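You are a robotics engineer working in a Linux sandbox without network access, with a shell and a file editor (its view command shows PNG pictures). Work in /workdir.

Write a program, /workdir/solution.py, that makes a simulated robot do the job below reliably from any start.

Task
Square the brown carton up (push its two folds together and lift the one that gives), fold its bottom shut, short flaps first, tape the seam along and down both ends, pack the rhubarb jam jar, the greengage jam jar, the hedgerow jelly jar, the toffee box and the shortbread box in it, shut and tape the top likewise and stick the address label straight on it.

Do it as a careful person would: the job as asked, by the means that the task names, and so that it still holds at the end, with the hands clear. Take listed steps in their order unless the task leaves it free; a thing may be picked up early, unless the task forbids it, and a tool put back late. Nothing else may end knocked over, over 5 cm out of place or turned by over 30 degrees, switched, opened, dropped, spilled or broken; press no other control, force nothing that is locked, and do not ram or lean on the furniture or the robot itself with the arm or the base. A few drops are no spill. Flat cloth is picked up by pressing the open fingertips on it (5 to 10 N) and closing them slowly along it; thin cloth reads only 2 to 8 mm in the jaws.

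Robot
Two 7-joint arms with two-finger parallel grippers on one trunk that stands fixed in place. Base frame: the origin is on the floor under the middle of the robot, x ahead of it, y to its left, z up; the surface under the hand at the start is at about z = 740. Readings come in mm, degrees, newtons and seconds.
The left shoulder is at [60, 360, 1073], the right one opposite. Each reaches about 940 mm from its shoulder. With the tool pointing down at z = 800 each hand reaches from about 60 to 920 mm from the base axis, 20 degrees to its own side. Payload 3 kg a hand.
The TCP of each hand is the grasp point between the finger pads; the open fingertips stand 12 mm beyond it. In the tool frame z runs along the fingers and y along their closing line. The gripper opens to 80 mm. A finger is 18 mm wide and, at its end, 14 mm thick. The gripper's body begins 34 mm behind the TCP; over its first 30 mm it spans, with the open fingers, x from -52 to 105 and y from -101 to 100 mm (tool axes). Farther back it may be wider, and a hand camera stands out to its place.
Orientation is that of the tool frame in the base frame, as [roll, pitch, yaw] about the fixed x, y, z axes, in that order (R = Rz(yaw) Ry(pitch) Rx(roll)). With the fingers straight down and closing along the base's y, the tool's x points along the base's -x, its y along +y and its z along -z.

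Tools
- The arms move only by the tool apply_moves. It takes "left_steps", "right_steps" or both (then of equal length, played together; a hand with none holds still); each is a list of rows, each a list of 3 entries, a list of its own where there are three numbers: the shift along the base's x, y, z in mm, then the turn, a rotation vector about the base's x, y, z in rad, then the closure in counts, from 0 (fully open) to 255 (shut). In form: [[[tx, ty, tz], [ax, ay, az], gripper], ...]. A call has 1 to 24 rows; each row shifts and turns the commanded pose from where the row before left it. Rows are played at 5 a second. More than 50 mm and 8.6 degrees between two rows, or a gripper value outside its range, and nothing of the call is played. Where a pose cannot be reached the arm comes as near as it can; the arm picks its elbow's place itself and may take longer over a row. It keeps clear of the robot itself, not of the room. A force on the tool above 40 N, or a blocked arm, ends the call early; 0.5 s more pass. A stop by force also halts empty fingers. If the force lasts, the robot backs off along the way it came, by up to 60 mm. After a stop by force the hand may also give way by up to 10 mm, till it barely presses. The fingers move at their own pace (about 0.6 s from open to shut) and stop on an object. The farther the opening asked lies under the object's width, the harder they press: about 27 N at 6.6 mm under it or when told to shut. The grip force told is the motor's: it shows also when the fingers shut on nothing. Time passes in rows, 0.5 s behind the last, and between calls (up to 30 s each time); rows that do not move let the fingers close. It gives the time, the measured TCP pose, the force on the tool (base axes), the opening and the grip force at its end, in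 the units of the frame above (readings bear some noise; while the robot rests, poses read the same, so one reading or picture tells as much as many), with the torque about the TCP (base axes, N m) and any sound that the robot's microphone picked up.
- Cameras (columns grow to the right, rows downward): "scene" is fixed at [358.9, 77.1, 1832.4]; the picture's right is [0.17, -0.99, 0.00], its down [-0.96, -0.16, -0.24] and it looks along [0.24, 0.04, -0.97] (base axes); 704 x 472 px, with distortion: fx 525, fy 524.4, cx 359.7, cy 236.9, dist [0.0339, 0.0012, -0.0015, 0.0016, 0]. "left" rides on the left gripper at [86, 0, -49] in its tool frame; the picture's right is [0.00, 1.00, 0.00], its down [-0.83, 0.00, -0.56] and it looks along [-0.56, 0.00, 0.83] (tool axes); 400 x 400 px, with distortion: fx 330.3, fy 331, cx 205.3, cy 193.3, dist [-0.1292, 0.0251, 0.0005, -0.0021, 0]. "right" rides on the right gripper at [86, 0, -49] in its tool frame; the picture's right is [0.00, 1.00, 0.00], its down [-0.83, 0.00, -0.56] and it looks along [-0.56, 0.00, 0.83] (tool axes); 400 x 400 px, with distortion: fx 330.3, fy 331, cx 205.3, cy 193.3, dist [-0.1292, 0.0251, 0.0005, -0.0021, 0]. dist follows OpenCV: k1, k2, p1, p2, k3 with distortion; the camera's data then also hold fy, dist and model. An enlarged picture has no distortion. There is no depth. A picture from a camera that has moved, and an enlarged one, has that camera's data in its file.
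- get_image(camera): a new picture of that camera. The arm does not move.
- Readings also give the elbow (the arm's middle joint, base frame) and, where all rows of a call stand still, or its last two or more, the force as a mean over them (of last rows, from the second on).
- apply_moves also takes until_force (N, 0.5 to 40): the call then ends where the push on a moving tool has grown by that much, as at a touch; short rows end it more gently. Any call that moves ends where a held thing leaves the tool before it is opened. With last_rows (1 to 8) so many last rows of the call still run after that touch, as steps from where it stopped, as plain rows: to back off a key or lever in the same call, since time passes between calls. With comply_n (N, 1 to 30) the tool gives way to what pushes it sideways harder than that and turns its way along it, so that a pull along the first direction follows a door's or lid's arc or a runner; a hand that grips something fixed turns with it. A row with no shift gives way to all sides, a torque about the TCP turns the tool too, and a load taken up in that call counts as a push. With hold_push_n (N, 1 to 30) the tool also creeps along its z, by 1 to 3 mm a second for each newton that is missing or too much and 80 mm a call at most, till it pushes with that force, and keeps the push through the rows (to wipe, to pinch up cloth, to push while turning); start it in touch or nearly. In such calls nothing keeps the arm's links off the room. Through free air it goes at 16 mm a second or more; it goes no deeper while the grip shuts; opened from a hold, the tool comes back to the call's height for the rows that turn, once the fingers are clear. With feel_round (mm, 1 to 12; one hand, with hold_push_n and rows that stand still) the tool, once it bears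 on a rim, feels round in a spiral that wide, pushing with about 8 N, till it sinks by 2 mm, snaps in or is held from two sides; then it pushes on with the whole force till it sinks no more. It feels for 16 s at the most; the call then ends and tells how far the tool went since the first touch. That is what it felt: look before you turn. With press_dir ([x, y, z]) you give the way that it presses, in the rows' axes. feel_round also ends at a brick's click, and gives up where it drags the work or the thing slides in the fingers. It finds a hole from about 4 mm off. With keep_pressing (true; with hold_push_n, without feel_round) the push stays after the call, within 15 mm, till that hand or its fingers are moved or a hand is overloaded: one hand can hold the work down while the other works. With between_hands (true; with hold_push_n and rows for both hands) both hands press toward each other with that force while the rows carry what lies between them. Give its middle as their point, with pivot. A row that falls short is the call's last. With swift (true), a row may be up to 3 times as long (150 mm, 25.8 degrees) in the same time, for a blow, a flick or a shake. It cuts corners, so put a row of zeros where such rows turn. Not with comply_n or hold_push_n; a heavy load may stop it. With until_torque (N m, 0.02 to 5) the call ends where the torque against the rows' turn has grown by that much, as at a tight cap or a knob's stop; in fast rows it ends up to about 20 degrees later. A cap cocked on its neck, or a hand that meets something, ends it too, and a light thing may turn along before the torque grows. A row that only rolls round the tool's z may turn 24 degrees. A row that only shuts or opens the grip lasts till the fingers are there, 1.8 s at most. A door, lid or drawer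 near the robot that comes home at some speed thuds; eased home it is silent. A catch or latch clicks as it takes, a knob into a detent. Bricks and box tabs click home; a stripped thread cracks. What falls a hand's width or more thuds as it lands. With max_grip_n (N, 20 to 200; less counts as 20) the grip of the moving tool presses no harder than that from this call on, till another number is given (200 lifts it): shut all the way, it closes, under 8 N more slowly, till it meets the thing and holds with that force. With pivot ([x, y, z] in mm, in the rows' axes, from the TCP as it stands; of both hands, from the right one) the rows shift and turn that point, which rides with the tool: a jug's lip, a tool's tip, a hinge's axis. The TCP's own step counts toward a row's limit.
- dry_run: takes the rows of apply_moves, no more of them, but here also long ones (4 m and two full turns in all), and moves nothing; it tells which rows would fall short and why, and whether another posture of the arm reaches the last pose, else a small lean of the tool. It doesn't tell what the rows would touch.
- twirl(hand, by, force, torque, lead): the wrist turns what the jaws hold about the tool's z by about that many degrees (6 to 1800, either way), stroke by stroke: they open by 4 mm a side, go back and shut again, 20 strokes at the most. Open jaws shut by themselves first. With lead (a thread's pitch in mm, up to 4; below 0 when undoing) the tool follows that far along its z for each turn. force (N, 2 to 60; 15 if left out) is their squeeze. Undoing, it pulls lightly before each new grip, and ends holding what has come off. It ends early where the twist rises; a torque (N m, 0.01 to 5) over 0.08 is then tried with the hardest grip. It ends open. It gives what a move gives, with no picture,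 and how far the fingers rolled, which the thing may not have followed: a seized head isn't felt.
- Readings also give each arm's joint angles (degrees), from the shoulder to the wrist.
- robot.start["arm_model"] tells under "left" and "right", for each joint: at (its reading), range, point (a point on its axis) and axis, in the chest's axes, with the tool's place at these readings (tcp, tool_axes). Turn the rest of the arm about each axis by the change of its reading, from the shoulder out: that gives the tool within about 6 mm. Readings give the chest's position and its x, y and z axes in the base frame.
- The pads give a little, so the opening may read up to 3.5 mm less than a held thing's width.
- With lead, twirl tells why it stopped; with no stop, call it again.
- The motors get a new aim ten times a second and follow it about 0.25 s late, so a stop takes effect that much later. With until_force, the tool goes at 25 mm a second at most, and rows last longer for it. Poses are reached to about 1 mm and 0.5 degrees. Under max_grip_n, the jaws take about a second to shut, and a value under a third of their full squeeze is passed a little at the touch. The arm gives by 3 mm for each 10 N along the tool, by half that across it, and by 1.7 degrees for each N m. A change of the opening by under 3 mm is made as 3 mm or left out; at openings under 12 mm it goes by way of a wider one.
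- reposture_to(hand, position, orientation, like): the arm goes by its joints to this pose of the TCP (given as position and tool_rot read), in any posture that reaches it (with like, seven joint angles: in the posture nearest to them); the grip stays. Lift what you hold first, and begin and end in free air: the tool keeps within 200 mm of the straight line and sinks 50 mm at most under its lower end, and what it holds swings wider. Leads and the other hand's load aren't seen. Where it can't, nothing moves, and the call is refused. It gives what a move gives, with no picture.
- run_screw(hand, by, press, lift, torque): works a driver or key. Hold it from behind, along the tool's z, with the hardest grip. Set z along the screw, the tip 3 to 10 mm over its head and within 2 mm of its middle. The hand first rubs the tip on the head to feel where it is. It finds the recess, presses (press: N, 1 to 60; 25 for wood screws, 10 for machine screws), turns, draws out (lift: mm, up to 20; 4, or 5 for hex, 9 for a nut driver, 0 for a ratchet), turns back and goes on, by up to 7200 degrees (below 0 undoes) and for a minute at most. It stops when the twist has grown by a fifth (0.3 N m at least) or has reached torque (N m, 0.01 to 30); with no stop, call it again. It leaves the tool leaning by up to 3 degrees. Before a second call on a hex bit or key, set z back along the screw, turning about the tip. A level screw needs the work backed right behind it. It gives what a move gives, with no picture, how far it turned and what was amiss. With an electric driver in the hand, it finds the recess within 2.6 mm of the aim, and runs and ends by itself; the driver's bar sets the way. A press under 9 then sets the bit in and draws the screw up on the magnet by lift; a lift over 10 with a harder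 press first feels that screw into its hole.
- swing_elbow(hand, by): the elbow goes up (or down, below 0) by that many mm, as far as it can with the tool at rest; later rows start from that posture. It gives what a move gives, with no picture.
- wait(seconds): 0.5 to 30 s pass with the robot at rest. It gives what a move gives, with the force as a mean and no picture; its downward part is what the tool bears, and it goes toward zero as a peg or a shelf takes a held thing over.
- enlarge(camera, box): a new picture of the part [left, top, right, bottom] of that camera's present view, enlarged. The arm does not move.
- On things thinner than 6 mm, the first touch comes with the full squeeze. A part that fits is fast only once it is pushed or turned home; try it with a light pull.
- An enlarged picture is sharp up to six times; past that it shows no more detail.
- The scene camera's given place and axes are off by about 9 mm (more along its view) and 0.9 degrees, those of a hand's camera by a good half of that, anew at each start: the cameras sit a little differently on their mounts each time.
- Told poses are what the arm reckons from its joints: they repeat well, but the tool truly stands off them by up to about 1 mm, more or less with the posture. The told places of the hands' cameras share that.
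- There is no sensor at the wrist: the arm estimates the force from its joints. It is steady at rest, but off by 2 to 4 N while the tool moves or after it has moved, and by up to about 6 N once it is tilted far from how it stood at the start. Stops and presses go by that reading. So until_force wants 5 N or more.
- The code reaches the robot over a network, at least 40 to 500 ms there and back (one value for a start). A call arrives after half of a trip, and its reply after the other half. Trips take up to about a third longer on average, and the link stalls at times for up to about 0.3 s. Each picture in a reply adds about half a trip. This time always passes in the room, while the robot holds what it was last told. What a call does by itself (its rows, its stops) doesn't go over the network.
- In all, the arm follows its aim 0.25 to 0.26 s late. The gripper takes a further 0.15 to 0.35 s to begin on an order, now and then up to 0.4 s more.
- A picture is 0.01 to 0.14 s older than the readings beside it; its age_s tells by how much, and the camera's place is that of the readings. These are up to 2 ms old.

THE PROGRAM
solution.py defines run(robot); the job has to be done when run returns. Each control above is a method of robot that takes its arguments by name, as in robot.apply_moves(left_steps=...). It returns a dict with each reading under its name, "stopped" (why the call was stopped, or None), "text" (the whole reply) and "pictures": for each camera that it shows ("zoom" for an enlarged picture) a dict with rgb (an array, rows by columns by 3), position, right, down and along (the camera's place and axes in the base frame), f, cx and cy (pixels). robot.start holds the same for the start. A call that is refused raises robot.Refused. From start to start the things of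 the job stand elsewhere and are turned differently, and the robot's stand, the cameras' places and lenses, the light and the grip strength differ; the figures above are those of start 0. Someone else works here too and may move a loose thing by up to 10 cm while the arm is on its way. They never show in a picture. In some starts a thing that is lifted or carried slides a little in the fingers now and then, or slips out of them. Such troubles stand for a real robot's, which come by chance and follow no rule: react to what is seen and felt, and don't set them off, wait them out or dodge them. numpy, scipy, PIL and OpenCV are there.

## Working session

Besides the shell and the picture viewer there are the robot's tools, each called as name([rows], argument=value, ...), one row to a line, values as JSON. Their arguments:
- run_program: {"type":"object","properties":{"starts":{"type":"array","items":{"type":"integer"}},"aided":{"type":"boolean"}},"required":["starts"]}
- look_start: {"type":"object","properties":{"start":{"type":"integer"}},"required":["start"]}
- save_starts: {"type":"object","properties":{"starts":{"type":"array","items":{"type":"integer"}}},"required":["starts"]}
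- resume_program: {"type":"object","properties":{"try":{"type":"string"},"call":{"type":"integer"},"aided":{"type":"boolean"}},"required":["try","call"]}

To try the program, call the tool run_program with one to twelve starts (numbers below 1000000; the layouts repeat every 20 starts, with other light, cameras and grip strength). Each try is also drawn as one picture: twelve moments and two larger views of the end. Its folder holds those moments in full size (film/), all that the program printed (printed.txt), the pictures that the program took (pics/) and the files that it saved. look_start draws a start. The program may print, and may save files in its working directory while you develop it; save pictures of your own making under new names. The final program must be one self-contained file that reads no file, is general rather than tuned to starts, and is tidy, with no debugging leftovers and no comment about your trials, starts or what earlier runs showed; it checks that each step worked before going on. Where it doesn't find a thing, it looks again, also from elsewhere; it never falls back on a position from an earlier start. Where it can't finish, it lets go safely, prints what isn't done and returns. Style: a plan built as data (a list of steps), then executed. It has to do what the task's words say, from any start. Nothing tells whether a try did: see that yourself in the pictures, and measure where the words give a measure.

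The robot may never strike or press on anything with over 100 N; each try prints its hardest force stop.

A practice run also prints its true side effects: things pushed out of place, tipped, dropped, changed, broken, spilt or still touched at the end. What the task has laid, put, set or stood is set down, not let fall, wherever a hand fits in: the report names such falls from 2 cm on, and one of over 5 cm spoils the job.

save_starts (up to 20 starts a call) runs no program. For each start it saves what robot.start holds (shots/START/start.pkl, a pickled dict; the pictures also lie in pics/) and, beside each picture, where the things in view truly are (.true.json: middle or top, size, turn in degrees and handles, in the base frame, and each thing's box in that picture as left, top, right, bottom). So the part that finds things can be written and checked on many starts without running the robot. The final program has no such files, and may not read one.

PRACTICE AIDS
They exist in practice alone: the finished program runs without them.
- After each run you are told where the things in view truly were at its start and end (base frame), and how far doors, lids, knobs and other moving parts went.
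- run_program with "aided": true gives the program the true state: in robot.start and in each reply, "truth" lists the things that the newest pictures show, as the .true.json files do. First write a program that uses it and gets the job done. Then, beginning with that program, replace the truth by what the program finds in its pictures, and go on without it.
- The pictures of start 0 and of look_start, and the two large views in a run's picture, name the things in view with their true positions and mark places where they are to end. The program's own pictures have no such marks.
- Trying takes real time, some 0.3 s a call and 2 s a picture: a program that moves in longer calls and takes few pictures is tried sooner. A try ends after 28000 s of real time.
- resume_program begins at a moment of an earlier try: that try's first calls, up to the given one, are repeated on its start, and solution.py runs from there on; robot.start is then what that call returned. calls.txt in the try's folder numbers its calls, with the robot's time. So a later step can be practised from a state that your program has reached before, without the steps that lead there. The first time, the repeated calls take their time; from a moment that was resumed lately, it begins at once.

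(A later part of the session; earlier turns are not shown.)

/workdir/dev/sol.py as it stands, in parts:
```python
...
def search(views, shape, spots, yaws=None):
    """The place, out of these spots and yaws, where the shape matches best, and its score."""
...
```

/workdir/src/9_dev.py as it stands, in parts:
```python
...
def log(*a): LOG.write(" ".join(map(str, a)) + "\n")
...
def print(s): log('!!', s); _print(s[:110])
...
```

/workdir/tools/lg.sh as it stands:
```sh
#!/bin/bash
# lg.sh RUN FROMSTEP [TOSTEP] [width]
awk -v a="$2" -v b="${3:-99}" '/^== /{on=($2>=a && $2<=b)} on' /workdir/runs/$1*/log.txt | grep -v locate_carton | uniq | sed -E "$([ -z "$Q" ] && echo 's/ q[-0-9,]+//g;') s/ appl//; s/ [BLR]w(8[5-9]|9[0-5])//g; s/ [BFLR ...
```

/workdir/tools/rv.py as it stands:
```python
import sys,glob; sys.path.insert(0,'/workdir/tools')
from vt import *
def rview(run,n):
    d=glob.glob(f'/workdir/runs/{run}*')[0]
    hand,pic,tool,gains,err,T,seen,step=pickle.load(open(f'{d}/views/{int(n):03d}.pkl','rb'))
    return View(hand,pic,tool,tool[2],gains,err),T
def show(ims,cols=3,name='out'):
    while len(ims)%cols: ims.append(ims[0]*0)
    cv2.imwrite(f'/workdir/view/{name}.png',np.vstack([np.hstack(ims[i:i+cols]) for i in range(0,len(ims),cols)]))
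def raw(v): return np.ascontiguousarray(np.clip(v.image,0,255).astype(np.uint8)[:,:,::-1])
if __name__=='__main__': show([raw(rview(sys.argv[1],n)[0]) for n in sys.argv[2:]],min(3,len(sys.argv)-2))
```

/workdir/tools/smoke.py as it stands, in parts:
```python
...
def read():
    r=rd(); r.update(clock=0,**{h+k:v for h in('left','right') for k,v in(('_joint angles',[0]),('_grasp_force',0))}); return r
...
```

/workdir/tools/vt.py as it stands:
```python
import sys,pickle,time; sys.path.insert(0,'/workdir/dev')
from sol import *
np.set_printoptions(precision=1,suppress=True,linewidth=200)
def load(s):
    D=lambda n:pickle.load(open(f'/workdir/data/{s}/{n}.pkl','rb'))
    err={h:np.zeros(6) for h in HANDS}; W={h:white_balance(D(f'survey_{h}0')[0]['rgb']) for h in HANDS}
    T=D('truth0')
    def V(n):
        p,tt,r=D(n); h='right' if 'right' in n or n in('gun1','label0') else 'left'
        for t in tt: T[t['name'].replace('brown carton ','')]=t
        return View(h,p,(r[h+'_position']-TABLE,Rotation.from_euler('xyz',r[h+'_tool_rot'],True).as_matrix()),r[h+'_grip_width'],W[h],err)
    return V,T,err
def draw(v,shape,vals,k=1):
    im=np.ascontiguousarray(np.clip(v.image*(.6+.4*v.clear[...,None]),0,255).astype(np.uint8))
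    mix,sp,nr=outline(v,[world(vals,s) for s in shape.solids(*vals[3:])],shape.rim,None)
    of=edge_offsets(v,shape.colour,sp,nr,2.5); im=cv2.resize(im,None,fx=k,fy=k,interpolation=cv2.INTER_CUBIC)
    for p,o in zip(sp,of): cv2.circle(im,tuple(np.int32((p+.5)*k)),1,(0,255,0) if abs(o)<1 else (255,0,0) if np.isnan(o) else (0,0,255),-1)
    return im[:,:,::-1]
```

```bash
cd /workdir; cat /tmp/pk2.out | cut -c1-150 | grep -v "^13 "; tools/lg.sh 078_start62 15 16 200 | sed -n '1,60p'
```

```text
(distance[good.name], -good.half)
67 70 moves [ 0  0  0  3  0 67]
(distance[good.name], job.goods[good.name][1])
68 70 moves [ 0  0  0  2  0 68]
(distance[good.name], -job.goods[good.name][0])
67 70 moves [ 0  0  0  1  0 69]
== 15 spread the top flaps @270 t=625 
271 spread:1272 |l 542,129,231 F-1,-0,0 w80 |r 540,10,231 F0,-0,0 w80 (542,153,792 y-1.0 t90) ['stops so far: 1, the hardest at 40 N'] 
272 spread:1273 |l 544,208,91 F-1,1,6 w80 |r 540,-69,92 F-0,1,8 w80 (540,152,792 y-1.0 t90) Bt-117 Ft-118 ['stops so far: 1, the hardest at 40 N'] 
273 spread:1273 |l 544,199,74 F-1,0,6 w80 |r 540,-59,74 F0,1,8 w80 (540,152,792 y-1.0 t90) Bt-138 Ft-140 ['stops so far: 1, the hardest at 40 N'] 
274 spread:1274 wait (540,152,792 y-1.0 t90) Bt-139 Ft-140 ['stops so far: 1, the hardest at 40 N'] 
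275 spread:1275 |l 544,201,150 F-1,-0,1 w80 |r 539,-62,150 F1,2,-1 w80 (540,152,792 y-1.0 t90) Bt-84 Ft-85 ['stops so far: 1, the hardest at 40 N'] 
276 spread:1276 |l 678,208,279 F-1,0,-0 w80 |r 424,-69,279 F0,2,-0 w80 (540,152,792 y-1.0 t90) Bt-84 Ft-85 ['stops so far: 1, the hardest at 40 N'] 
277 spread:1278 |l 634,68,195 F-1,-1,0 w80 |r 447,71,196 F0,1,2 w80 (540,152,792 y-1.0 t90) Bt-84 Ft-85 ['stops so far: 1, the hardest at 40 N'] 
278 spread:1280 |l 648,68,170 F0,-1,0 w80 |r 433,71,171 F-3,-0,1 w80 (543,151,792 y-2.0 t90) Bt-84 Ft-85 Lt-26 Rt-26 ['stops so far: 1, the hardest at 40 N'] 
279 spread:1281 |l 613,269,300 F-0,-1,0 w80 |r 448,-129,300 F1,1,1 w80 (543,151,792 y-2.0 t90) Bt-84 Ft-85 Lt-26 Rt-26 ['stops so far: 1, the hardest at 40 N'] 
 fit card [541.6 69.7 -0.7 -28. -28. -84. -84. ] -> [541.2 67.9 -1.6 -26.7 -25.2 -84.2 -84.1] [87 80]
 fit card [541.6 69.7 -5.7 -28. -28. -84. -84. ] -> [541.2 67.9 -1.6 -26.7 -25.2 -84.2 -84.1] [87 79]
 flaps (-28, -28, -84, -84) [0. 5. 0. 0.]
287 spread:1284 repo |r 450,-401,370 F1,2,0 w80 (543,151,792 y-2.0 t90) Bt-84 Ft-85 Lt-26 Rt-26 ['stops so far: 1, the hardest at 40 N'] 
 est [541.2 67.9 -1.6]
== 16 pack the rhubarb jam jar @287 t=691 
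288 carry:835 |l 439,320,160 F-1,-1,-0 w68 (543,151,792 y-2.0 t90) Ft-85 Lt-26 Rt-26 ['stops so far: 1, the hardest at 40 N'] 
 fit gold [436. 320. -0.] -> [437.9 319.3 -0. ] [95]
290 carry:835 |l 439,320,100 F-2,-1,0 w68 (543,151,792 y-2.0 t90) Ft-85 Lt-26 ['stops so far: 1, the hardest at 40 N'] 
291 take:878 |l 438,320,74 F-1,-1,1 w68 (543,151,792 y-2.0 t90) Ft-85 Lt-26 ['stops so far: 1, the hardest at 40 N'] stopped in row 2 (left hand): the force on the tool changed by as much as was asked
292 take:881 |l 437,319,160 F-1,-1,-0 w68 (543,151,792 y-2.0 t90) Ft-85 Lt-26 Rt-26 ['stops so far: 1, the hardest at 40 N'] 
!! pack the rhubarb jam jar: stopped in row 2 (left hand): the force on the tool changed by as much as was asked
 est [541.2 67.9 -1.6]
== 16 pack the rhubarb jam jar @292 t=699 AGAIN
293 carry:835 |l 438,319,159 F-1,-1,0 w68 (543,151,792 y-2.0 t90) Ft-85 Lt-26 Rt-26 ['stops so far: 1, the hardest at 40 N'] 
 fit gold [434.9 322.3 -0. ] -> [437.9 319.6 -0. ] [95]
295 carry:835 |l 438,319,100 F-1,-1,1 w68 (543,151,792 y-2.0 t90) Ft-85 Lt-26 ['stops so far: 1, the hardest at 40 N'] 
296 take:878 |l 438,319,74 F-1,0,2 w68 (543,151,792 y-2.0 t90) Ft-85 Lt-26 ['stops so far: 1, the hardest at 40 N'] stopped in row 2 (left hand): the force on the tool changed by as much as was asked;
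297 take:881 |l 437,319,160 F-1,-1,-1 w68 (543,151,792 y-2.0 t90) Ft-85 Lt-26 Rt-26 ['stops so far: 1, the hardest at 40 N'] 
!! pack the rhubarb jam jar: stopped in row 2 (left hand): the force on the tool changed by as much as was asked
 est [541.2 67.9 -1.6]
== 16 pack the rhubarb jam jar @297 t=706 AGAIN
298 carry:835 |l 437,319,160 F-1,-1,-1 w68 (543,151,792 y-2.0 t90) Ft-85 Lt-26 Rt-26 ['stops so far: 1, the hardest at 40 N'] 
 fit gold [434.9 319.6 -0. ] -> [437.7 319.4 -0. ] [95]
300 carry:835 |l 437,319,101 F-1,-2,0 w68 (543,151,792 y-2.0 t90) Ft-85 Lt-26 ['stops so far: 1, the hardest at 40 N'] 
301 take:878 |l 437,320,74 F-0,-2,-0 w68 (543,151,792 y-2.0 t90) Ft-85 Lt-26 ['stops so far: 1, the hardest at 40 N'] stopped in row 2 (left hand): the force on the tool changed by as much as was aske
302 take:881 |l 437,319,160 F0,-1,0 w68 (543,151,792 y-2.0 t90) Ft-85 Lt-26 Rt-26 ['stops so far: 1, the hardest at 40 N'] 
!! pack the rhubarb jam jar: stopped in row 2 (left hand): the force on the tool changed by as much as was asked
 est [541.2 67.9 -1.6]
== 16 pack the rhubarb jam jar @302 t=713 AGAIN
303 carry:835 |l 437,319,160 F-1,-1,0 w68 (543,151,792 y-2.0 t90) Ft-85 Lt-26 Rt-26 ['stops so far: 1, the hardest at 40 N'] 
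 fit gold [434.7 322.4 -0. ] -> [437.6 319.8 0. ] [95]
305 carry:835 |l 438,319,100 F1,-0,-0 w68 (543,151,792 y-2.0 t90) Ft-85 Lt-26 ['stops so far: 1, the hardest at 40 N'] 
306 take:878 |l 438,320,74 F-2,-0,1 w68 (543,151,792 y-2.0 t90) Ft-85 Lt-26 ['stops so far: 1, the hardest at 40 N'] stopped in row 2 (left hand): the force on the tool changed by as much as was asked
307 take:881 |l 437,320,160 F-1,-1,0 w68 (543,151,792 y-2.0 t90) Ft-85 Lt-26 Rt-26 ['stops so far: 1, the hardest at 40 N'] 
!! pack the rhubarb jam jar: stopped in row 2 (left hand): the force on the tool changed by as much as was asked
 est [541.2 67.9 -1.6]
== 16 pack the rhubarb jam jar @307 t=720 AGAIN
308 carry:835 |l 437,320,160 F-1,-1,0 w68 (543,151,792 y-2.0 t90) Ft-85 Lt-26 Rt-26 ['stops so far: 1, the hardest at 40 N'] 
 fit gold [434.6 319.8 0. ] -> [438. 319.4 0. ] [95]
310 carry:835 |l 438,319,100 F-2,-1,0 w68 (543,151,792 y-2.0 t90) Ft-85 Lt-26 ['stops so far: 1, the hardest at 40 N'] 
311 take:878 |l 437,319,75 F-1,-1,-0 w68 (543,151,792 y-2.0 t90) Ft-85 Lt-26 ['stops so far: 2, the hardest at 40 N'] stopped in row 2 (left hand): the force on the tool passed its limit at 40 N (the 
312 take:881 |l 438,319,160 F-1,-0,-1 w68 (543,151,792 y-2.0 t90) Ft-85 Lt-26 Rt-26 ['stops so far: 2, the hardest at 40 N'] 
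!! pack the rhubarb jam jar: stopped in row 2 (left hand): the force on the tool passed its limit at 40 N (the readings are from after the stop)
 est [541.2 67.9 -1.6]
== 16 pack the rhubarb jam jar @312 t=727 AGAIN
313 carry:835 |l 438,319,160 F-2,-0,-0 w68 (543,151,792 y-2.0 t90) Ft-85 Lt-26 Rt-26 ['stops so far: 2, the hardest at 40 N'] 
 fit gold [435. 322.4 0. ] -> [437.9 319.6 0. ] [95]
315 carry:835 |l 438,320,99 F-1,-1,0 w68 (543,151,792 y-2.0 t90) Ft-85 Lt-26 ['stops so far: 2, the hardest at 40 N'] 
316 take:878 |l 438,319,74 F-2,0,3 w68 (543,151,792 y-2.0 t90) Ft-85 Lt-26 ['stops so far: 2, the hardest at 40 N'] stopped in row 2 (left hand): the force on the tool changed by as much as was asked;
```

```bash
cd /workdir; tools/lg.sh 078_start78 23 30 210 | grep -v "feel:" | tail -62
```

```text
483 peel_label:1602 |r 571,-423,89 F-1,-2,-1 w50 (545,191,792 y0.0 t90) Bt90 Ft90 Lt90 Rt90 
 moved address label 616,-424,815 -> 617,-424,823 t0 seen 483
484 peel_label:1604 |r 578,-422,112 F-6,-2,0 w50 (545,191,792 y0.0 t90) Bt90 Ft90 Lt90 Rt90 
485 peel_label:1605 |r 579,-422,112 F-3,-1,2 w0g31 <addr 0,-25,44 t13> (545,191,792 y0.0 t90) Bt90 Ft90 Lt90 Rt90 
486 peel_label:1606 |r 606,-422,230 F-1,-1,-2 w0g31 <addr 1,7,54 t59> (545,191,792 y0.0 t90) Bt90 Ft90 Lt90 Rt90 
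 est [546.8 109.6 0.9]
== 27 lay the label on @487 t=1272 
488 lay_label:1614 |r 626,-422,291 F-1,-1,0 w0g32 <addr 0,5,54 t58> (545,191,792 y0.0 t90) Bt90 Ft90 Lt90 Rt90 
489 lay_label:1615 repo |r 520,72,290 F-0,-1,-2 w0g31 <addr 0,8,54 t51> (545,191,792 y0.0 t90) Bt90 Ft90 Lt90 Rt90 
490 lay_label:1616 |r 521,71,184 F-0,-2,-0 w0g32 <addr 0,5,55 t47> (545,191,792 y0.0 t90) Bt90 Ft90 Lt90 Rt90 
491 lay_label:1617 |r 502,71,135 F1,0,0 w0g32 <addr 0,-28,43 t0> (544,190,792 y0.0 t90) Bt90 Ft90 Lt90 Rt90 
492 lay_label:1619 |r 501,71,134 F-1,-0,-1 w12 (542,190,792 y0.0 t90) Bt90 Ft90 Lt90 Rt90 
 moved address label 550,71,858 -> 527,71,858 t14 seen 492
493 lay_label:1620 |r 478,71,134 F-1,-1,-1 w12 (542,190,792 y0.0 t90) Bt90 Ft90 Lt90 Rt90 
 moved address label 527,71,858 -> 488,70,888 t51 seen 493
494 lay_label:1621 |r 457,70,195 F-1,-1,-1 w12 (542,190,792 y0.0 t90) Bt90 Ft90 Lt90 Rt90 
 est [546.8 109.6 0.9]
== 28 press the label down @494 t=1290 
 moved address label 488,70,888 -> 619,74,864 t0 seen 494
495 press_label:1629 |r 585,73,138 F1,-2,-0 w8 (546,190,792 y1.0 t90) Bt90 Ft90 Lt90 Rt90 
496 press_label:1630 |r 585,74,119 F-1,-2,12 w7 (550,189,792 y2.0 t90) Bt90 Ft90 Lt90 Rt90 
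497 press_label:1631 |r 585,72,138 F-1,-1,3 w8 (550,189,792 y2.0 t90) Bt90 Ft90 Lt90 Rt90 
 moved rhubarb jam jar 484,130,778 -> 458,135,778 t0 seen 497
 moved greengage jam jar 619,136,778 -> 593,133,778 t0 seen 497
 moved hedgerow jelly jar 552,134,774 -> 526,135,774 t0 seen 497
 moved shortbread box 607,82,775 -> 578,79,775 t0 seen 497
 moved address label 623,75,864 -> 588,71,862 t0 seen 497
498 press_label:1629 |r 547,72,141 F-2,-3,6 w9 (528,190,792 y-2.0 t90) Bt90 Ft90 Lt90 Rt90 
499 press_label:1630 |r 547,74,134 F1,-3,5 w8 (529,190,792 y-2.0 t90) Bt90 Ft90 Lt90 Rt90 ['stops so far: 1, the hardest at 40 N'] stopped in row 7 (right hand): the force on the tool passed its limit at 40 N (
!! press the label down: stopped in row 7 (right hand): the force on the tool passed its limit at 40 N (the readings are from after the stop)
 est [546.8 109.6 0.9]
== 28 press the label down @499 t=1301 AGAIN
 moved rhubarb jam jar 460,135,778 -> 453,134,778 t0 seen 499
 moved greengage jam jar 595,133,778 -> 587,136,778 t0 seen 499
 moved hedgerow jelly jar 528,135,774 -> 519,136,774 t0 seen 499
 moved shortbread box 580,79,775 -> 568,84,775 t0 seen 499
 moved address label 589,71,862 -> 616,72,873 t30 seen 499
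500 press_label:1629 |r 585,73,136 F0,-2,0 w9 (515,189,792 y2.0 t90) Bt90 Ft90 Lt90 Rt90 ['stops so far: 1, the hardest at 40 N'] 
 moved address label 616,72,873 -> 622,72,863 t0 seen 500
501 press_label:1630 |r 587,73,119 F1,-2,16 w8 (514,189,792 y2.0 t90) Bt90 Ft90 Lt90 Rt90 ['stops so far: 1, the hardest at 40 N'] 
502 press_label:1631 |r 585,73,136 F0,-1,2 w8 (514,189,792 y2.0 t90) Bt90 Ft90 Lt90 Rt90 ['stops so far: 1, the hardest at 40 N'] 
503 press_label:1629 |r 548,73,141 F4,-2,9 w6g16 <addr 5,-43,18 t1> (510,189,792 y1.0 t90) Bt90 Ft90 Lt90 Rt90 ['stops so far: 1, the hardest at 40 N'] 
504 press_label:1630 |r 545,74,135 F3,-2,5 w8 (508,189,792 y0.0 t90) Bt90 Ft90 Lt90 Rt90 ['stops so far: 2, the hardest at 43 N'] stopped in row 6 (right hand): the force on the tool passed its limit at 43 N (t
!! press the label down: stopped in row 6 (right hand): the force on the tool passed its limit at 43 N (the readings are from after the stop)
 est [546.8 109.6 0.9]
== 28 press the label down @504 t=1310 AGAIN
 moved rhubarb jam jar 446,135,778 -> 459,124,778 t0 seen 504
 moved greengage jam jar 580,135,778 -> 592,138,778 t0 seen 504
 moved hedgerow jelly jar 512,136,774 -> 525,132,774 t0 seen 504
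 moved shortbread box 559,82,775 -> 577,83,775 t0 seen 504
 moved address label 588,71,862 -> 615,75,863 t0 seen 504
505 press_label:1629 |r 585,73,136 F1,1,2 w7 (513,183,792 y7.0 t90) Bt90 Ft90 Lt90 Rt90 ['stops so far: 2, the hardest at 43 N'] 
506 press_label:1630 |r 586,74,128 F-1,-1,1 w7 (516,183,792 y7.0 t90) Bt90 Ft90 Lt90 Rt90 ['stops so far: 3, the hardest at 43 N'] stopped in row 7 (right hand): the force on the tool passed its limit at 42 N (
!! press the label down: stopped in row 7 (right hand): the force on the tool passed its limit at 42 N (the readings are from after the stop)
 est [546.8 109.6 0.9]
 moved rhubarb jam jar 462,125,778 -> 434,131,778 t0 seen 506
 moved greengage jam jar 595,138,778 -> 568,128,778 t0 seen 506
 moved hedgerow jelly jar 528,133,774 -> 499,133,774 t0 seen 506
 moved shortbread box 580,84,775 -> 547,75,775 t0 seen 506
 moved address label 618,75,863 -> 554,70,845 t0 seen 506
507 clear_hands:1646 |l 450,401,370 F2,1,-1 w80 |r 450,-399,370 F0,-0,-1 w80 (494,184,792 y2.0 t90) Bt90 Ft90 Lt90 Rt90 ['stops so far: 3, the hardest at 43 N'] 
!! Not done: press the label down; check the label; clear the hands
```

```bash
cd /workdir; for d in runs/078* runs/075*; do grep -q "== 28" $d/log.txt || continue; echo $d; awk '/^== /{on=($2>=26 && $2<=27)} on' $d/log.txt | grep -E "peel_label:160[56]|lay_label:16(1[679]|2)|lay_label|moved addr" | tail -9 | grep -v "repo" | sed -E 's/ q[-0-9,]+//g; s/ appl \|r//; s/ \([^)]*\).*//; s/^[0-9]+ [a-z_]+:[0-9]+//; s/moved address label/M/; s/seen [0-9]+//; s/ F[-0-9,]+//' | tr '\n' '|' | tr -s ' ' | cut -c1-330; echo; done
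```

```text
runs/078_start60
 M 772,-371,991 -> 579,72,992 t52 | M 579,72,992 -> 580,72,888 t52 | 550,73,185 w1| 530,73,136 w0g29 <addr 1,-26,37 t11>| 530,74,136 w12| M 571,73,862 -> 567,73,845 t0 | 507,73,136 w12| 486,73,196 w12|

runs/078_start63
 675,-470,230 w0g22 <addr -0,6,61 t60>| 695,-470,291 w0g22 <addr 0,6,62 t58>| 511,68,185 w0g22| 492,68,136 w0g22 <addr -1,-30,48 t0>| 492,68,137 w12| M 544,69,857 -> 540,69,845 t0 | 468,68,135 w12| 447,68,195 w12|

runs/078_start64
 626,-421,230 w0g27 <addr -0,7,47 t59>| 646,-420,291 w0g27 <addr -0,9,47 t61>| 519,63,185 w0g27 <addr -0,9,48 t51>| 500,63,136 w0g27 <addr 0,-26,38 t9>| 498,63,136 w12| M 541,63,861 -> 537,63,845 t0 | 476,62,135 w12| 455,63,195 w12|

runs/078_start70
 M 551,33,993 -> 551,32,888 t51 | 519,32,185 w0| M 551,32,888 -> 545,32,863 t7 | 500,32,135 w0| 498,32,135 w12| M 541,32,861 -> 538,31,845 t0 | 475,32,135 w12| 455,32,195 w12|

runs/078_start73
 509,-528,230 w0g21 <addr -2,8,60 t59>| 529,-528,291 w0g21 <addr -2,6,61 t57>| 477,59,184 w0g21 <addr -0,2,62 t44>| 458,59,137 w0g21 <addr -1,-29,48 t2>| 458,59,136 w12| M 510,60,857 -> 507,60,845 t0 | 435,59,135 w12| 415,58,195 w12|

runs/078_start78
 626,-422,291 w0g32 <addr 0,5,54 t58>| 521,71,184 w0g32 <addr 0,5,55 t47>| 502,71,135 w0g32 <addr 0,-28,43 t0>| 501,71,134 w12| M 550,71,858 -> 527,71,858 t14 | 478,71,134 w12| M 527,71,858 -> 488,70,888 t51 | 457,70,195 w12|

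runs/075_start43
 M 553,66,989 -> 556,65,885 t48 | 518,66,184 w0| M 556,65,885 -> 547,65,861 t2 | 499,66,135 w0| 497,66,134 w12| M 544,65,860 -> 541,65,845 t0 | 474,66,135 w12| 454,66,195 w12|

runs/075_start52
 M 591,-477,815 -> 593,-477,824 t0 | 601,-476,291 w0g28 <addr 1,6,59 t58>| 487,68,185 w0g28 <addr 1,3,60 t45>| 468,67,136 w0g28 <addr 1,-29,47 t0>| 467,68,135 w12| M 517,67,857 -> 514,66,845 t0 | 444,68,135 w12| 424,68,195 w12|

runs/075_start55
 M 635,-370,815 -> 637,-370,823 t0 | 644,-369,292 w0g32 <addr 1,6,62 t58>| 515,75,185 w0g32 <addr 1,3,62 t44>| 496,74,137 w0g32 <addr 1,-29,49 t0>| 496,74,137 w12| M 548,74,857 -> 545,74,845 t0 | 472,74,135 w12| 451,74,195 w12|

runs/075_start56
 M 699,-378,815 -> 701,-378,824 t0 | 710,-378,291 w0g26 <addr -1,5,61 t58>| 512,68,185 w0g26| 492,69,136 w0g26 <addr -0,-30,48 t0>| 492,69,135 w12| M 544,68,856 -> 540,68,845 t0 | 468,70,135 w12| 448,70,195 w12|

runs/075_start58
 M 616,-424,815 -> 617,-424,824 t0 | 627,-422,291 w0g27 <addr 1,9,55 t62>| 519,67,184 w0g27 <addr 2,5,55 t47>| 499,66,135 w0g27 <addr 2,-28,43 t2>| 499,66,135 w12| M 545,65,860 -> 542,65,845 t0 | 476,66,135 w12| 455,64,195 w12|

runs/075_start65
 M 536,-475,815 -> 538,-475,824 t0 | 546,-473,291 w0g21 <addr 0,6,48 t58>| 512,65,184 w0g21 <addr 0,7,47 t51>| 492,66,134 w0g21 <addr 1,-27,37 t8>| 491,66,134 w11| M 533,66,861 -> 530,66,845 t0 | 469,65,134 w11| 449,64,194 w11|

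runs/075_start68
 M 554,74,994 -> 555,74,889 t51 | 524,73,185 w0| M 555,74,889 -> 549,74,863 t10 | 505,73,135 w1| 505,73,136 w12| M 546,74,862 -> 542,73,846 t2 | 481,72,136 w12| 461,71,195 w12|

runs/075_start79
 M 636,-374,815 -> 638,-374,824 t0 | 647,-376,291 w0g32 <addr -2,7,46 t58>| 482,71,184 w0g32 <addr -3,8,47 t51>| 463,71,134 w0g32 <addr -3,-26,36 t9>| 462,71,135 w12| M 503,74,861 -> 499,74,846 t2 | 439,72,135 w12| 419,71,194 w12|
```

```bash
cd /workdir; tools/lg.sh 078_start77 20 20 200 | head -30;  tools/lg.sh 078_start62 4 4 160 | grep -E "moved|fit|set_down|==|!!"; grep -E "^==|moved (hed|rhu|toff)" runs/078_start62/log.txt | head -40 | cut -c1-100; grep "est " runs/078_start62/log.txt | sed -n '5p;15p'
```

```text
== 20 pack the shortbread box @326 t=781 
327 carry:835 |l 572,459,169 F-0,0,1 w58 (527,223,792 y-3.0 t90) Ft-85 Lt-26 Rt-26 
328 carry:835 |l 590,533,153 F0,1,2 w58 (527,223,792 y-3.0 t90) Ft-85 Lt-26 Rt-26 
 fit yellow [603.1 535. -0.2] -> [607.4 531.9 -0.4] [100]
330 carry:835 |l 592,532,93 F-0,0,1 w58 (527,223,792 y-3.0 t90) Ft-85 Rt-26 
331 take:878 |l 592,533,48 F-1,1,2 w58 (527,223,792 y-3.0 t90) Ft-85 Rt-26 
332 take:879 |l 591,533,48 F0,1,0 w39g26 <shor -15,0,20 t0> (527,223,792 y-3.0 t90) Ft-85 Rt-26 
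 moved shortbread box 606,533,768 -> 578,337,767 t0 seen 332
333 carry:835 |l 570,294,246 F-1,2,0 w4 (527,223,792 y-3.0 t90) Ft-85 Lt-26 Rt-26 ['heard: thud'] stopped in row 12 (left hand): the held thing left the tool; the commanded pose is now the measured on
!! pack the shortbread box: stopped in row 12 (left hand): the held thing left the tool
334 free_hand:1688 |l 570,294,330 F-1,1,1 w0g18 (527,223,792 y-3.0 t90) Bt-84 Ft-85 Lt-26 Rt-26 
335 free_hand:1689 repo |l 594,532,300 F1,1,2 w0g18 (527,223,792 y-3.0 t90) Ft-85 Rt-26 
336 free_hand:1694 |l 594,532,300 F1,1,2 w58 (527,223,792 y-3.0 t90) Ft-85 Rt-26 
337 free_hand:1695 |l 594,532,300 F1,1,2 w58 (527,223,792 y-3.0 t90) Ft-85 Rt-26 
 est [525.3 142.4 -2.3]
== 20 pack the shortbread box @337 t=804 AGAIN
!! pack the shortbread box: there is no room to take the goods
 est [525.3 142.4 -2.3]
== 20 pack the shortbread box @337 t=804 AGAIN
!! pack the shortbread box: there is no room to take the goods
 est [525.3 142.4 -2.3]
== 20 pack the shortbread box @337 t=804 AGAIN
!! pack the shortbread box: there is no room to take the goods
 est [525.3 142.4 -2.3]
== 20 pack the shortbread box @337 t=804 AGAIN
!! pack the shortbread box: there is no room to take the goods
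 est [525.3 142.4 -2.3]
== 20 pack the shortbread box @337 t=804 AGAIN
!! pack the shortbread box: there is no room to take the goods
 est [525.3 142.4 -2.3]
== 4 clear the work spot @35 t=72 
 fit yellow [628.8 287.7 -74. ] -> [628.8 287.6 -74.3] [100]
42 set_down:583 |l 625,351,49 F-0,0,-1 w39g34 <shor -14,-0,21 t0> (595,-5,742 y-90.0 t0) 
 fit yellow [629.1 339. -74.3] -> [630.4 336.4 -74.5] [100]
 fit gold [549.2 255.5 -0. ] -> [548.5 252.4 0. ] [100]
53 set_down:583 |l 505,320,56 F-1,0,-2 w50g34 <hedg -0,0,24 t0> (595,-5,742 y-90.0 t0) 
 fit gold [506.6 318. 0. ] -> [505.6 319.5 0. ] [100]
 fit gold [456.9 199.2 -0. ] -> [456.6 199.4 -0. ] [100]
64 set_down:583 |l 438,320,56 F-0,-1,-2 w50g34 <rhub 0,-0,24 t0> (595,-5,742 y-90.0 t0) 
 fit gold [437.9 318. -0. ] -> [439. 320. -0.] [100]
 fit blue [799.5 89.3 10.6] -> [800.3 89.5 20.4] [100]
75 set_down:583 |l 764,96,53 F-1,-0,-1 w40g34 <toff -14,0,23 t0> Bw178 
 fit blue [778.4 96. -10. ] -> [778.1 96.5 -0.4] [100]
== 0 survey the table @0 t=0 
== 1 calibrate the cameras @6 t=5 
== 2 find the things @24 t=47 
== 3 tell the goods apart @24 t=47 
== 4 clear the work spot @35 t=72 
== 5 slide the carton to the work spot @79 t=136 
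== 6 square the carton up @96 t=158 
== 6 square the carton up @103 t=186 AGAIN
== 7 stand it bottom up @139 t=286 
== 8 fold the short bottom flaps @155 t=317 
== 9 swing the seam into line @167 t=370 
== 10 fold the long bottom flaps @180 t=394 
== 11 tape the bottom @187 t=445 
== 12 put the tape gun back @234 t=554 
== 13 check the bottom tape @239 t=568 
== 14 turn the carton upright @252 t=588 
   moved hedgerow jelly jar 505,320,771 -> 487,324,771 t0 seen 256
== 15 spread the top flaps @270 t=625 
== 16 pack the rhubarb jam jar @287 t=691 
== 16 pack the rhubarb jam jar @292 t=699 AGAIN
== 16 pack the rhubarb jam jar @297 t=706 AGAIN
== 16 pack the rhubarb jam jar @302 t=713 AGAIN
== 16 pack the rhubarb jam jar @307 t=720 AGAIN
== 16 pack the rhubarb jam jar @312 t=727 AGAIN
== 16 pack the rhubarb jam jar @317 t=734 AGAIN
== 16 pack the rhubarb jam jar @322 t=741 AGAIN
   est [595.1 -86.9  -0.1] goods {'shor': [1.0, -1.0], 'toff': [0.0, -1.0], 'hedg': [1.0, -0.0], 'gree': [1.0, -1.0], 'rhub': [1.0, -0.0]}
112 locate_carton:748 appl |l 466,182,395 F-1,-1,0 w80 q18,-25,3,136,9,62,-48 |r 466,-254,394 F1,0,-3 w80 q15,-29,-3,140,7,63,-55 (568,46,742 y-89.0 t0) Bw178 ['stops so far: 1, the hardest at 40 N'] 
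```

```bash
cd /workdir; python3 - <<'E'
import glob,re
tot={}
for d in sorted(glob.glob('runs/0[67]*')):
    try: L=open(d+'/log.txt').read().splitlines()
    except: continue
    takes=sum(1 for l in L if re.search(r'take:\d+ appl.* w(39|40|49|50|38|41)g',l)); guns=sum(1 for l in L if re.search(r'grip_handle:\d+ appl.* w22g',l))
    ev=[]
    for i,l in enumerate(L):
        if 'left the tool' in l and not l.startswith('!!'):
            prev=next(x for x in L[i-1::-1] if ' appl ' in x); m=lambda x:re.search(r'\|[lr] (\S+)',x).group(1)
            mv=[x.strip() for x in L[i-3:i+14] if 'moved' in x][:1]
            ev.append(f"{l.split()[1].split(':')[0]} row{re.search(r'in row (\d+)',l).group(1)} {m(prev)}->{m(l)} {mv[0][6:70] if mv else ''}")
    done=any('packed, taped' in l for l in L)
    if takes>=4: print(d[5:],takes,guns,'OK' if done else '--', *['\n      '+e for e in ev])
E
```

```text
075_start43 9 2 OK
075_start52 8 2 OK
075_start55 9 2 OK
075_start56 8 6 OK
075_start58 10 6 OK
075_start65 10 6 OK
075_start68 8 9 OK
075_start79 10 2 OK
078_start60 9 2 OK
078_start62 4 1 --
078_start63 13 2 OK 
      carry row6 749,388,48->749,385,244  
      carry row10 775,387,48->686,255,245 shortbread box 786,394,767 -> 704,292,767 t0 seen 359
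078_start64 9 2 OK 
      carry row4 654,321,50->655,326,127 
078_start70 9 2 OK
078_start73 10 6 OK
078_start77 9 3 -- 
      carry row12 591,533,48->570,294,246 shortbread box 606,533,768 -> 578,337,767 t0 seen 332
078_start78 9 8 -- 
      carry_gun row8 553,-223,238->571,-248,104  
      carry row6 720,318,55->706,308,245 rhubarb jam jar 719,316,771 -> 703,327,771 t0 seen 296
```

```bash
cd /workdir; python3 - <<'E'
import glob,re
for d in sorted(glob.glob('runs/0[567]*')):
    try: L=open(d+'/log.txt').read().splitlines()
    except: continue
    if d[5:8]>='075': continue
    takes=sum(1 for l in L if re.search(r'take:\d+ appl.* w(39|40|49|50|38|41)\b',l))
    ev=[]
    for i,l in enumerate(L):
        if 'left the tool' in l and not l.startswith('!!'):
            prev=next((x for x in L[i-1::-1] if ' appl ' in x),l); m=lambda x:re.search(r'\|[lr] (\S+)',x).group(1)
            mv=[x.strip() for x in L[i-3:i+14] if 'moved' in x][:1]
            r=re.search(r'in row (\d+)',l)
            ev.append(f"{l.split()[1].split(':')[0]} row{r and r.group(1)} {m(prev)}->{m(l)} {mv[0][6:70] if mv else ''}")
    if takes>=4 or ev: print(d[5:],takes, *['\n      '+e for e in ev], end='\n' if ev else '; ')
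E
grep -h '"mass\|weight' -r shots/0/pics/*.true.json | head -3; python3 -c "
import json;t=json.load(open('/workdir/start0/pics/000_scene.true.json')) if __import__('os').path.exists('/workdir/start0/pics/000_scene.true.json') else None; print(t and t[:2])"; ls shots/0 shots/0/pics
```

```text
052_start3 11; 053_start3 4; 055_start3 6 
      carry row5 731,374,48->731,374,205 
057_start0 4; 057_start4 9 
      carry row4 545,275,55->545,315,135 
059_start0 4; 061_start0 9; 061_start1 6 
      carry row5 428,260,53->427,293,135 
061_start4 9 
      carry row4 467,291,56->466,326,137 
061_start5 5; 063_start45 10; 063_start48 8; 063_start57 4; 063_start59 10 
      carry_gun row4 471,-219,30->471,-219,120 
069_start42 9; 069_start53 5; 069_start57 9; 070_start49 10; 070_start53 10; 071_start41 10; 071_start43 8; 071_start46 9; 071_start47 10; 071_start50 4; 071_start51 9; 071_start54 9; None
shots/0:
pics
start.pkl

shots/0/pics:
000_left.json
000_left.png
000_left.true.json
000_right.json
000_right.png
000_right.true.json
000_scene.json
000_scene.png
000_scene.true.json
```

```bash
cd /workdir; cat src/30_vision.py; rm -f view/out.png; python3 tools/rv.py 078_start77 326 329 314; ls runs/078_start77/views | tail -6
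```

```text
# ------------------------------------------------------------------ vision

# Ranges of log(red / green) and log(green / blue) after white balance, and the mix of the
# channels that drops at the thing's outline.
COLOURS = {"card": ((0.10, 0.29), (0.09, 0.44), (1, 0, -1)),
           "brown": ((0.10, 0.50), (0.09, 0.80), None),
           "ink": ((0.07, 0.80), (0.07, 1.00), (1, 0, -1)),
           "gold": ((0.00, 0.19), (0.30, 0.72), (0.4, 0.6, -1)),
           "yellow": ((0.08, 0.30), (0.66, 1.60), (0.4, 0.6, -1)),
           "blue": ((-0.70, -0.14), (-0.80, -0.26), (-1, 0, 1)),
           "red": ((0.33, 1.60), (-0.20, 0.20), (1, -1.8, 0.8)),
           "dark": ((-0.18, 0.01), (-0.22, -0.04), None),
           "white": ((-0.07, 0.07), (-0.09, 0.10), (0.3, 0.4, 0.3))}
CANVAS, MIDDLE = 440, 220.0


def white_balance(rgb):
    """Channel gains that make the table top, the largest bright and even patch, grey."""
    image = cv2.GaussianBlur(rgb.astype(np.float32), (0, 0), 1.5)
    level, kernel = image.min(2), np.ones((9, 9))
    even = cv2.morphologyEx(level, cv2.MORPH_GRADIENT, kernel) < 0.1 * level
    bright = even & (level > np.percentile(level, 70))
    unclipped = bright & (image.max(2) < 245)
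    grey = np.median(image[unclipped if unclipped.sum() > 2000 else bright], axis=0)
    return grey.mean() / grey


class View:
    """A hand camera's picture, freed of distortion, and where it was taken from."""

    def __init__(self, hand, picture, tool, opening, gains, mount_error):
        self.hand, self.focal, self.mount_error = hand, picture["f"], mount_error
        self.origin = picture["position"] - TABLE
        self.axes = np.column_stack([picture["right"], picture["down"], picture["along"]])
        lens = np.array([[picture["f"], 0, picture["cx"]], [0, picture["fy"], picture["cy"]], [0, 0, 1]])
        ideal = np.array([[self.focal, 0, MIDDLE], [0, self.focal, MIDDLE], [0, 0, 1]])
        u, v = cv2.initUndistortRectifyMap(lens, np.array(picture["dist"], float), None, ideal,
                                           (CANVAS, CANVAS), cv2.CV_32FC1)
        raw = cv2.remap(picture["rgb"].astype(np.float32), u, v, cv2.INTER_LINEAR, borderMode=cv2.BORDER_REPLICATE)
        self.glare = raw.max(2) > 247
        self.image = cv2.GaussianBlur(raw * np.float32(gains), (0, 0), 0.6)
        self.level = self.image.mean(2) / np.percentile(self.image.mean(2), 85)
        rows, columns = picture["rgb"].shape[:2]
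        self.clear = np.float32((u > 1) & (v > 1) & (u < columns - 2) & (v < rows - 2))
        self.clear[[0, -1]] = self.clear[:, [0, -1]] = 0
        for side in (1, -1):
            finger = np.vstack([lattice([-13, 13], [opening / 2 - 3, opening / 2 + 19], [15]),
                                lattice([-15, 15], [opening / 2 - 3, opening / 2 + 31], [-22, -34])])
            corners = self.project(finger * [1, side, 1] @ tool[1].T + tool[0])
            cv2.fillConvexPoly(self.clear, cv2.convexHull(np.int32(corners)), 0)
        self.masks = {}

    def project(self, points, error=None):
        error = self.mount_error[self.hand] if error is None else error
        seen = ((points - self.origin) @ self.axes - error[:3]) @ Rotation.from_rotvec(error[3:], True).as_matrix()
        return MIDDLE + self.focal * seen[..., :2] / np.maximum(seen[..., 2:], 1)

    def mask(self, colour):
        if colour not in self.masks:
            logs = np.log(cv2.GaussianBlur(self.image, (0, 0), 0.6) + 4)
            (a0, a1), (b0, b1), _ = COLOURS[colour]
            a, b = logs[..., 0] - logs[..., 1], logs[..., 1] - logs[..., 2]
            mask = (a > a0) & (a < a1) & (b > b0) & (b < b1)
            if colour == "gold":
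                mask |= self.gleam(mask | (self.glare & (b > 0.1)))
            if colour == "white":
                mask = mask & (self.level > 0.5) | self.glare
            if colour == "dark":
                mask &= self.level < 0.62
            self.masks[colour] = np.float32(mask)
        return self.masks[colour]

    def gleam(self, gold):
        """Glare on the lids: small overexposed patches that are mostly ringed with gold."""
        count, labels = cv2.connectedComponents(np.uint8(self.glare))
        rims = cv2.dilate(np.float32(labels), np.ones((5, 5))).astype(int) * ~self.glare
        ringed = np.bincount(rims[gold], minlength=count) > 0.4 * np.bincount(rims.ravel(), minlength=count)
        ringed[0] = False
        return cv2.morphologyEx(np.uint8(ringed[labels] | gold), cv2.MORPH_CLOSE, np.ones((3, 3))) > 0


def pick(image, pixels):
    """Values of an image at the nearest pixels; those outside read as its edge."""
    index = np.clip(np.rint(pixels).astype(int), 0, CANVAS - 1)
    return image[index[..., 1], index[..., 0]]


def share(views, colour, points):
    """The part of the points (last axis but one) that shows the colour, and the part in sight."""
    hits = seen = 0
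    for view in views:
        pixels = view.project(points)
        clear = pick(view.clear, pixels)
        hits, seen = hits + clear * pick(view.mask(colour), pixels), seen + clear
    in_sight = (seen > 0).sum(-1)
    return (hits / np.maximum(seen, 1)).sum(-1) / np.maximum(in_sight, 0.7 * points.shape[-2]), in_sight / points.shape[-2]


def search(views, shape, spots, yaws=None):
    """The place, out of these spots and yaws, where the shape matches best, and its score."""
    best = (-np.inf, None)
    shifts = np.column_stack([spots, np.zeros(len(spots))])[:, None]
    for yaw in shape.yaws if yaws is None else yaws:
        on = share(views, shape.colour, world((0, 0, yaw), shape.on) + shifts)[0]
        likely = np.argsort(-on)[:200]
        score = on[likely] - 0.6 * share(views, shape.colour, world((0, 0, yaw), shape.off) + shifts[likely])[0]
        if score.max() > best[0]:
            best = (score.max(), np.append(spots[likely[score.argmax()]], yaw))
    return best[1], best[0]


def around(centre, reach, step):
    return lattice(span(-reach, reach, step), span(-reach, reach, step)) + np.asarray(centre)[:2]


def silhouette(view, solids, error=None):
    cover = np.zeros((CANVAS, CANVAS), np.uint8)
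    for solid in solids:
        pixels = np.clip(view.project(solid, error), -3000, 3000)
        cv2.fillConvexPoly(cover, cv2.convexHull(np.int32(np.rint(pixels * 16))), 1, shift=4)
    return cover


def card_coverage(views, solids):
    """The pixels of card that the solids cover, less those that are no card, not even in deep shadow."""
    return sum((silhouette(view, solids) * view.clear
                * (view.mask("card") - (1 - view.mask("brown")) * (view.level > 0.25))).sum() for view in views)


def outline(view, solids, lowest, error):
    """Points on the outline of the solids, as mixes of two corners, with outward image normals."""
    corners, first, found = np.vstack(solids), 0, []
    for solid in solids:
        own = np.clip(view.project(solid, error), -3000, 3000)
        hull = cv2.convexHull(np.float32(own), returnPoints=False).ravel()
        for i, j in zip(hull, np.roll(hull, 1)):
            edge = own[j] - own[i]
            length = np.linalg.norm(edge)
            if min(solid[i, 2], solid[j, 2]) >= lowest and length > 1:
                normal = np.array([edge[1], -edge[0]]) / length
                normal *= np.sign(normal @ (own[i] - own.mean(0)))
                count = max(1, int(length / 5))
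                found += [(first + i, first + j, (k + 0.5) / count, *normal) for k in range(count)]
        first += len(solid)
    found = np.array(found).reshape(-1, 5)
    mix = np.zeros((len(found), len(corners)))
    for column, weight in ((0, 1 - found[:, 2]), (1, found[:, 2])):
        mix[np.arange(len(found)), found[:, column].astype(int)] = weight
    normals, spots = found[:, 3:], view.project(mix @ corners, error)
    keep = (pick(silhouette(view, solids, error), spots + 2.5 * normals) == 0) & (pick(view.clear, spots) > 0)
    return mix[keep], spots[keep], normals[keep]


def edge_offsets(view, colour, spots, normals, reach):
    """How far along each normal the colour ends (NaN where it does not), in pixels."""
    steps = np.arange(-reach - 3, reach + 3.25, 0.5)
    probes = np.float32(spots[:, None] + steps[:, None] * normals[:, None])

    def profile(image):
        return cv2.remap(image, probes[..., 0], probes[..., 1], cv2.INTER_LINEAR)

    signal = profile(view.image @ np.float32(COLOURS[colour][2]))
    mask, clear = profile(view.mask(colour)), profile(view.clear)
    drop = signal[:, 4:-8] - signal[:, 8:-4]
    valid = (mask[:, :-12] > 0.5) & (clear[:, :-12] * clear[:, 12:] > 0.99) & (drop > 5)
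    if colour != "white":
        valid &= mask[:, 12:] < 0.5
    offsets = steps[6:-6]
    peak = (drop * valid * (1 - 0.5 * (offsets / reach) ** 2)).argmax(1)
    near = np.abs(offsets - offsets[peak][:, None]) <= 1.5
    weight = near * np.maximum(drop - 0.5 * drop[np.arange(len(peak)), peak][:, None], 0)
    return np.where(valid.any(1), (weight * offsets).sum(1) / (weight.sum(1) + 1e-9), np.nan)


def fit(views, shape, guess, spread, reaches=(10, 5, 2.5), calibrate=False):
    """Lay the shape's outline on the edges in the pictures.

    The parameters are a place and what else the shape takes; with calibrate, the cameras'
    mounting errors follow. Returns them and, for each view, the matched part of the outline.
    """
    size = len(guess)
    prior, spread = np.array(guess, float), np.array(spread, float)
    if calibrate:
        prior, spread = np.r_[prior, np.zeros(12)], np.r_[spread, np.tile([5, 5, 10, 0.6, 0.6, 0.6], 2)]

    def solids(values):
        return [world(values, solid) for solid in shape.solids(*values[3:size])]

    def error(view, values):
        return values[size:].reshape(2, 6)[HANDS.index(view.hand)] if calibrate else None

    def misses(values, matches):
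        corners = np.vstack(solids(values))
        return [((view.project(mix @ corners, error(view, values)) - edges) * normals).sum(1)
                for view, mix, edges, normals, _ in matches]

    values = prior.copy()
    for reach in reaches:
        matches = []
        for view in views:
            mix, spots, normals = outline(view, solids(values), shape.rim, error(view, values))
            offsets = edge_offsets(view, shape.colour, spots, normals, reach) if len(spots) else np.zeros(0)
            hit = ~np.isnan(offsets)
            matches.append((view, mix[hit], (spots + offsets[:, None] * normals)[hit], normals[hit], len(spots)))
        scale = reach / 5
        values = least_squares(lambda v: np.concatenate(misses(v, matches) + [0.3 * (v - prior) / spread]),
                               values, bounds=(prior - 3 * spread, prior + 3 * spread), x_scale=spread,
                               loss="cauchy", f_scale=scale, max_nfev=25).x
    return values, np.array([(np.abs(miss) < 1.5).sum() / max(match[4], 8)
                             for miss, match in zip(misses(values, matches), matches)])


def table_edges(views):
    """The x of the table's front edge and the y of its left edge: where the pale top meets the floor."""
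    xs, ys = span(160, 760, 4), span(-320, 720, 4)
    pale = 0
    for view in views:
        top = cv2.morphologyEx(view.mask("white"), cv2.MORPH_OPEN, np.ones((7, 7)))
        pale = np.maximum(pale, pick(top * view.clear, view.project(lattice(xs, ys, [0]))))
    pale = pale.reshape(len(xs), len(ys))
    rows = np.flatnonzero(np.convolve(pale.mean(1) > 0.15, np.ones(8), "valid") == 8)
    if not len(rows):
        return None
    columns = np.flatnonzero(np.convolve(pale[rows[0]:].mean(0) > 0.3, np.ones(4), "valid") == 4)
    return (xs[rows[0]], ys[columns[-1] + 3]) if len(columns) else None


301.pkl
303.pkl
313.pkl
315.pkl
326.pkl
329.pklTraceback (most recent call last):
  File "/workdir/tools/rv.py", line 11, in <module>
    if __name__=='__main__': show([raw(rview(sys.argv[1],n)[0]) for n in sys.argv[2:]],min(3,len(sys.argv)-2))
                                       ~~~~~^^^^^^^^^^^^^^^
  File "/workdir/tools/rv.py", line 5, in rview
    hand,pic,tool,gains,err,T,seen,step=pickle.load(open(f'{d}/views/{int(n):03d}.pkl','rb'))
                                                    ~~~~^^^^^^^^^^^^^^^^^^^^^^^^^^^^^^^^^^^^
FileNotFoundError: [Errno 2] No such file or directory: '/workdir/runs/078_start77/views/314.pkl'
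```

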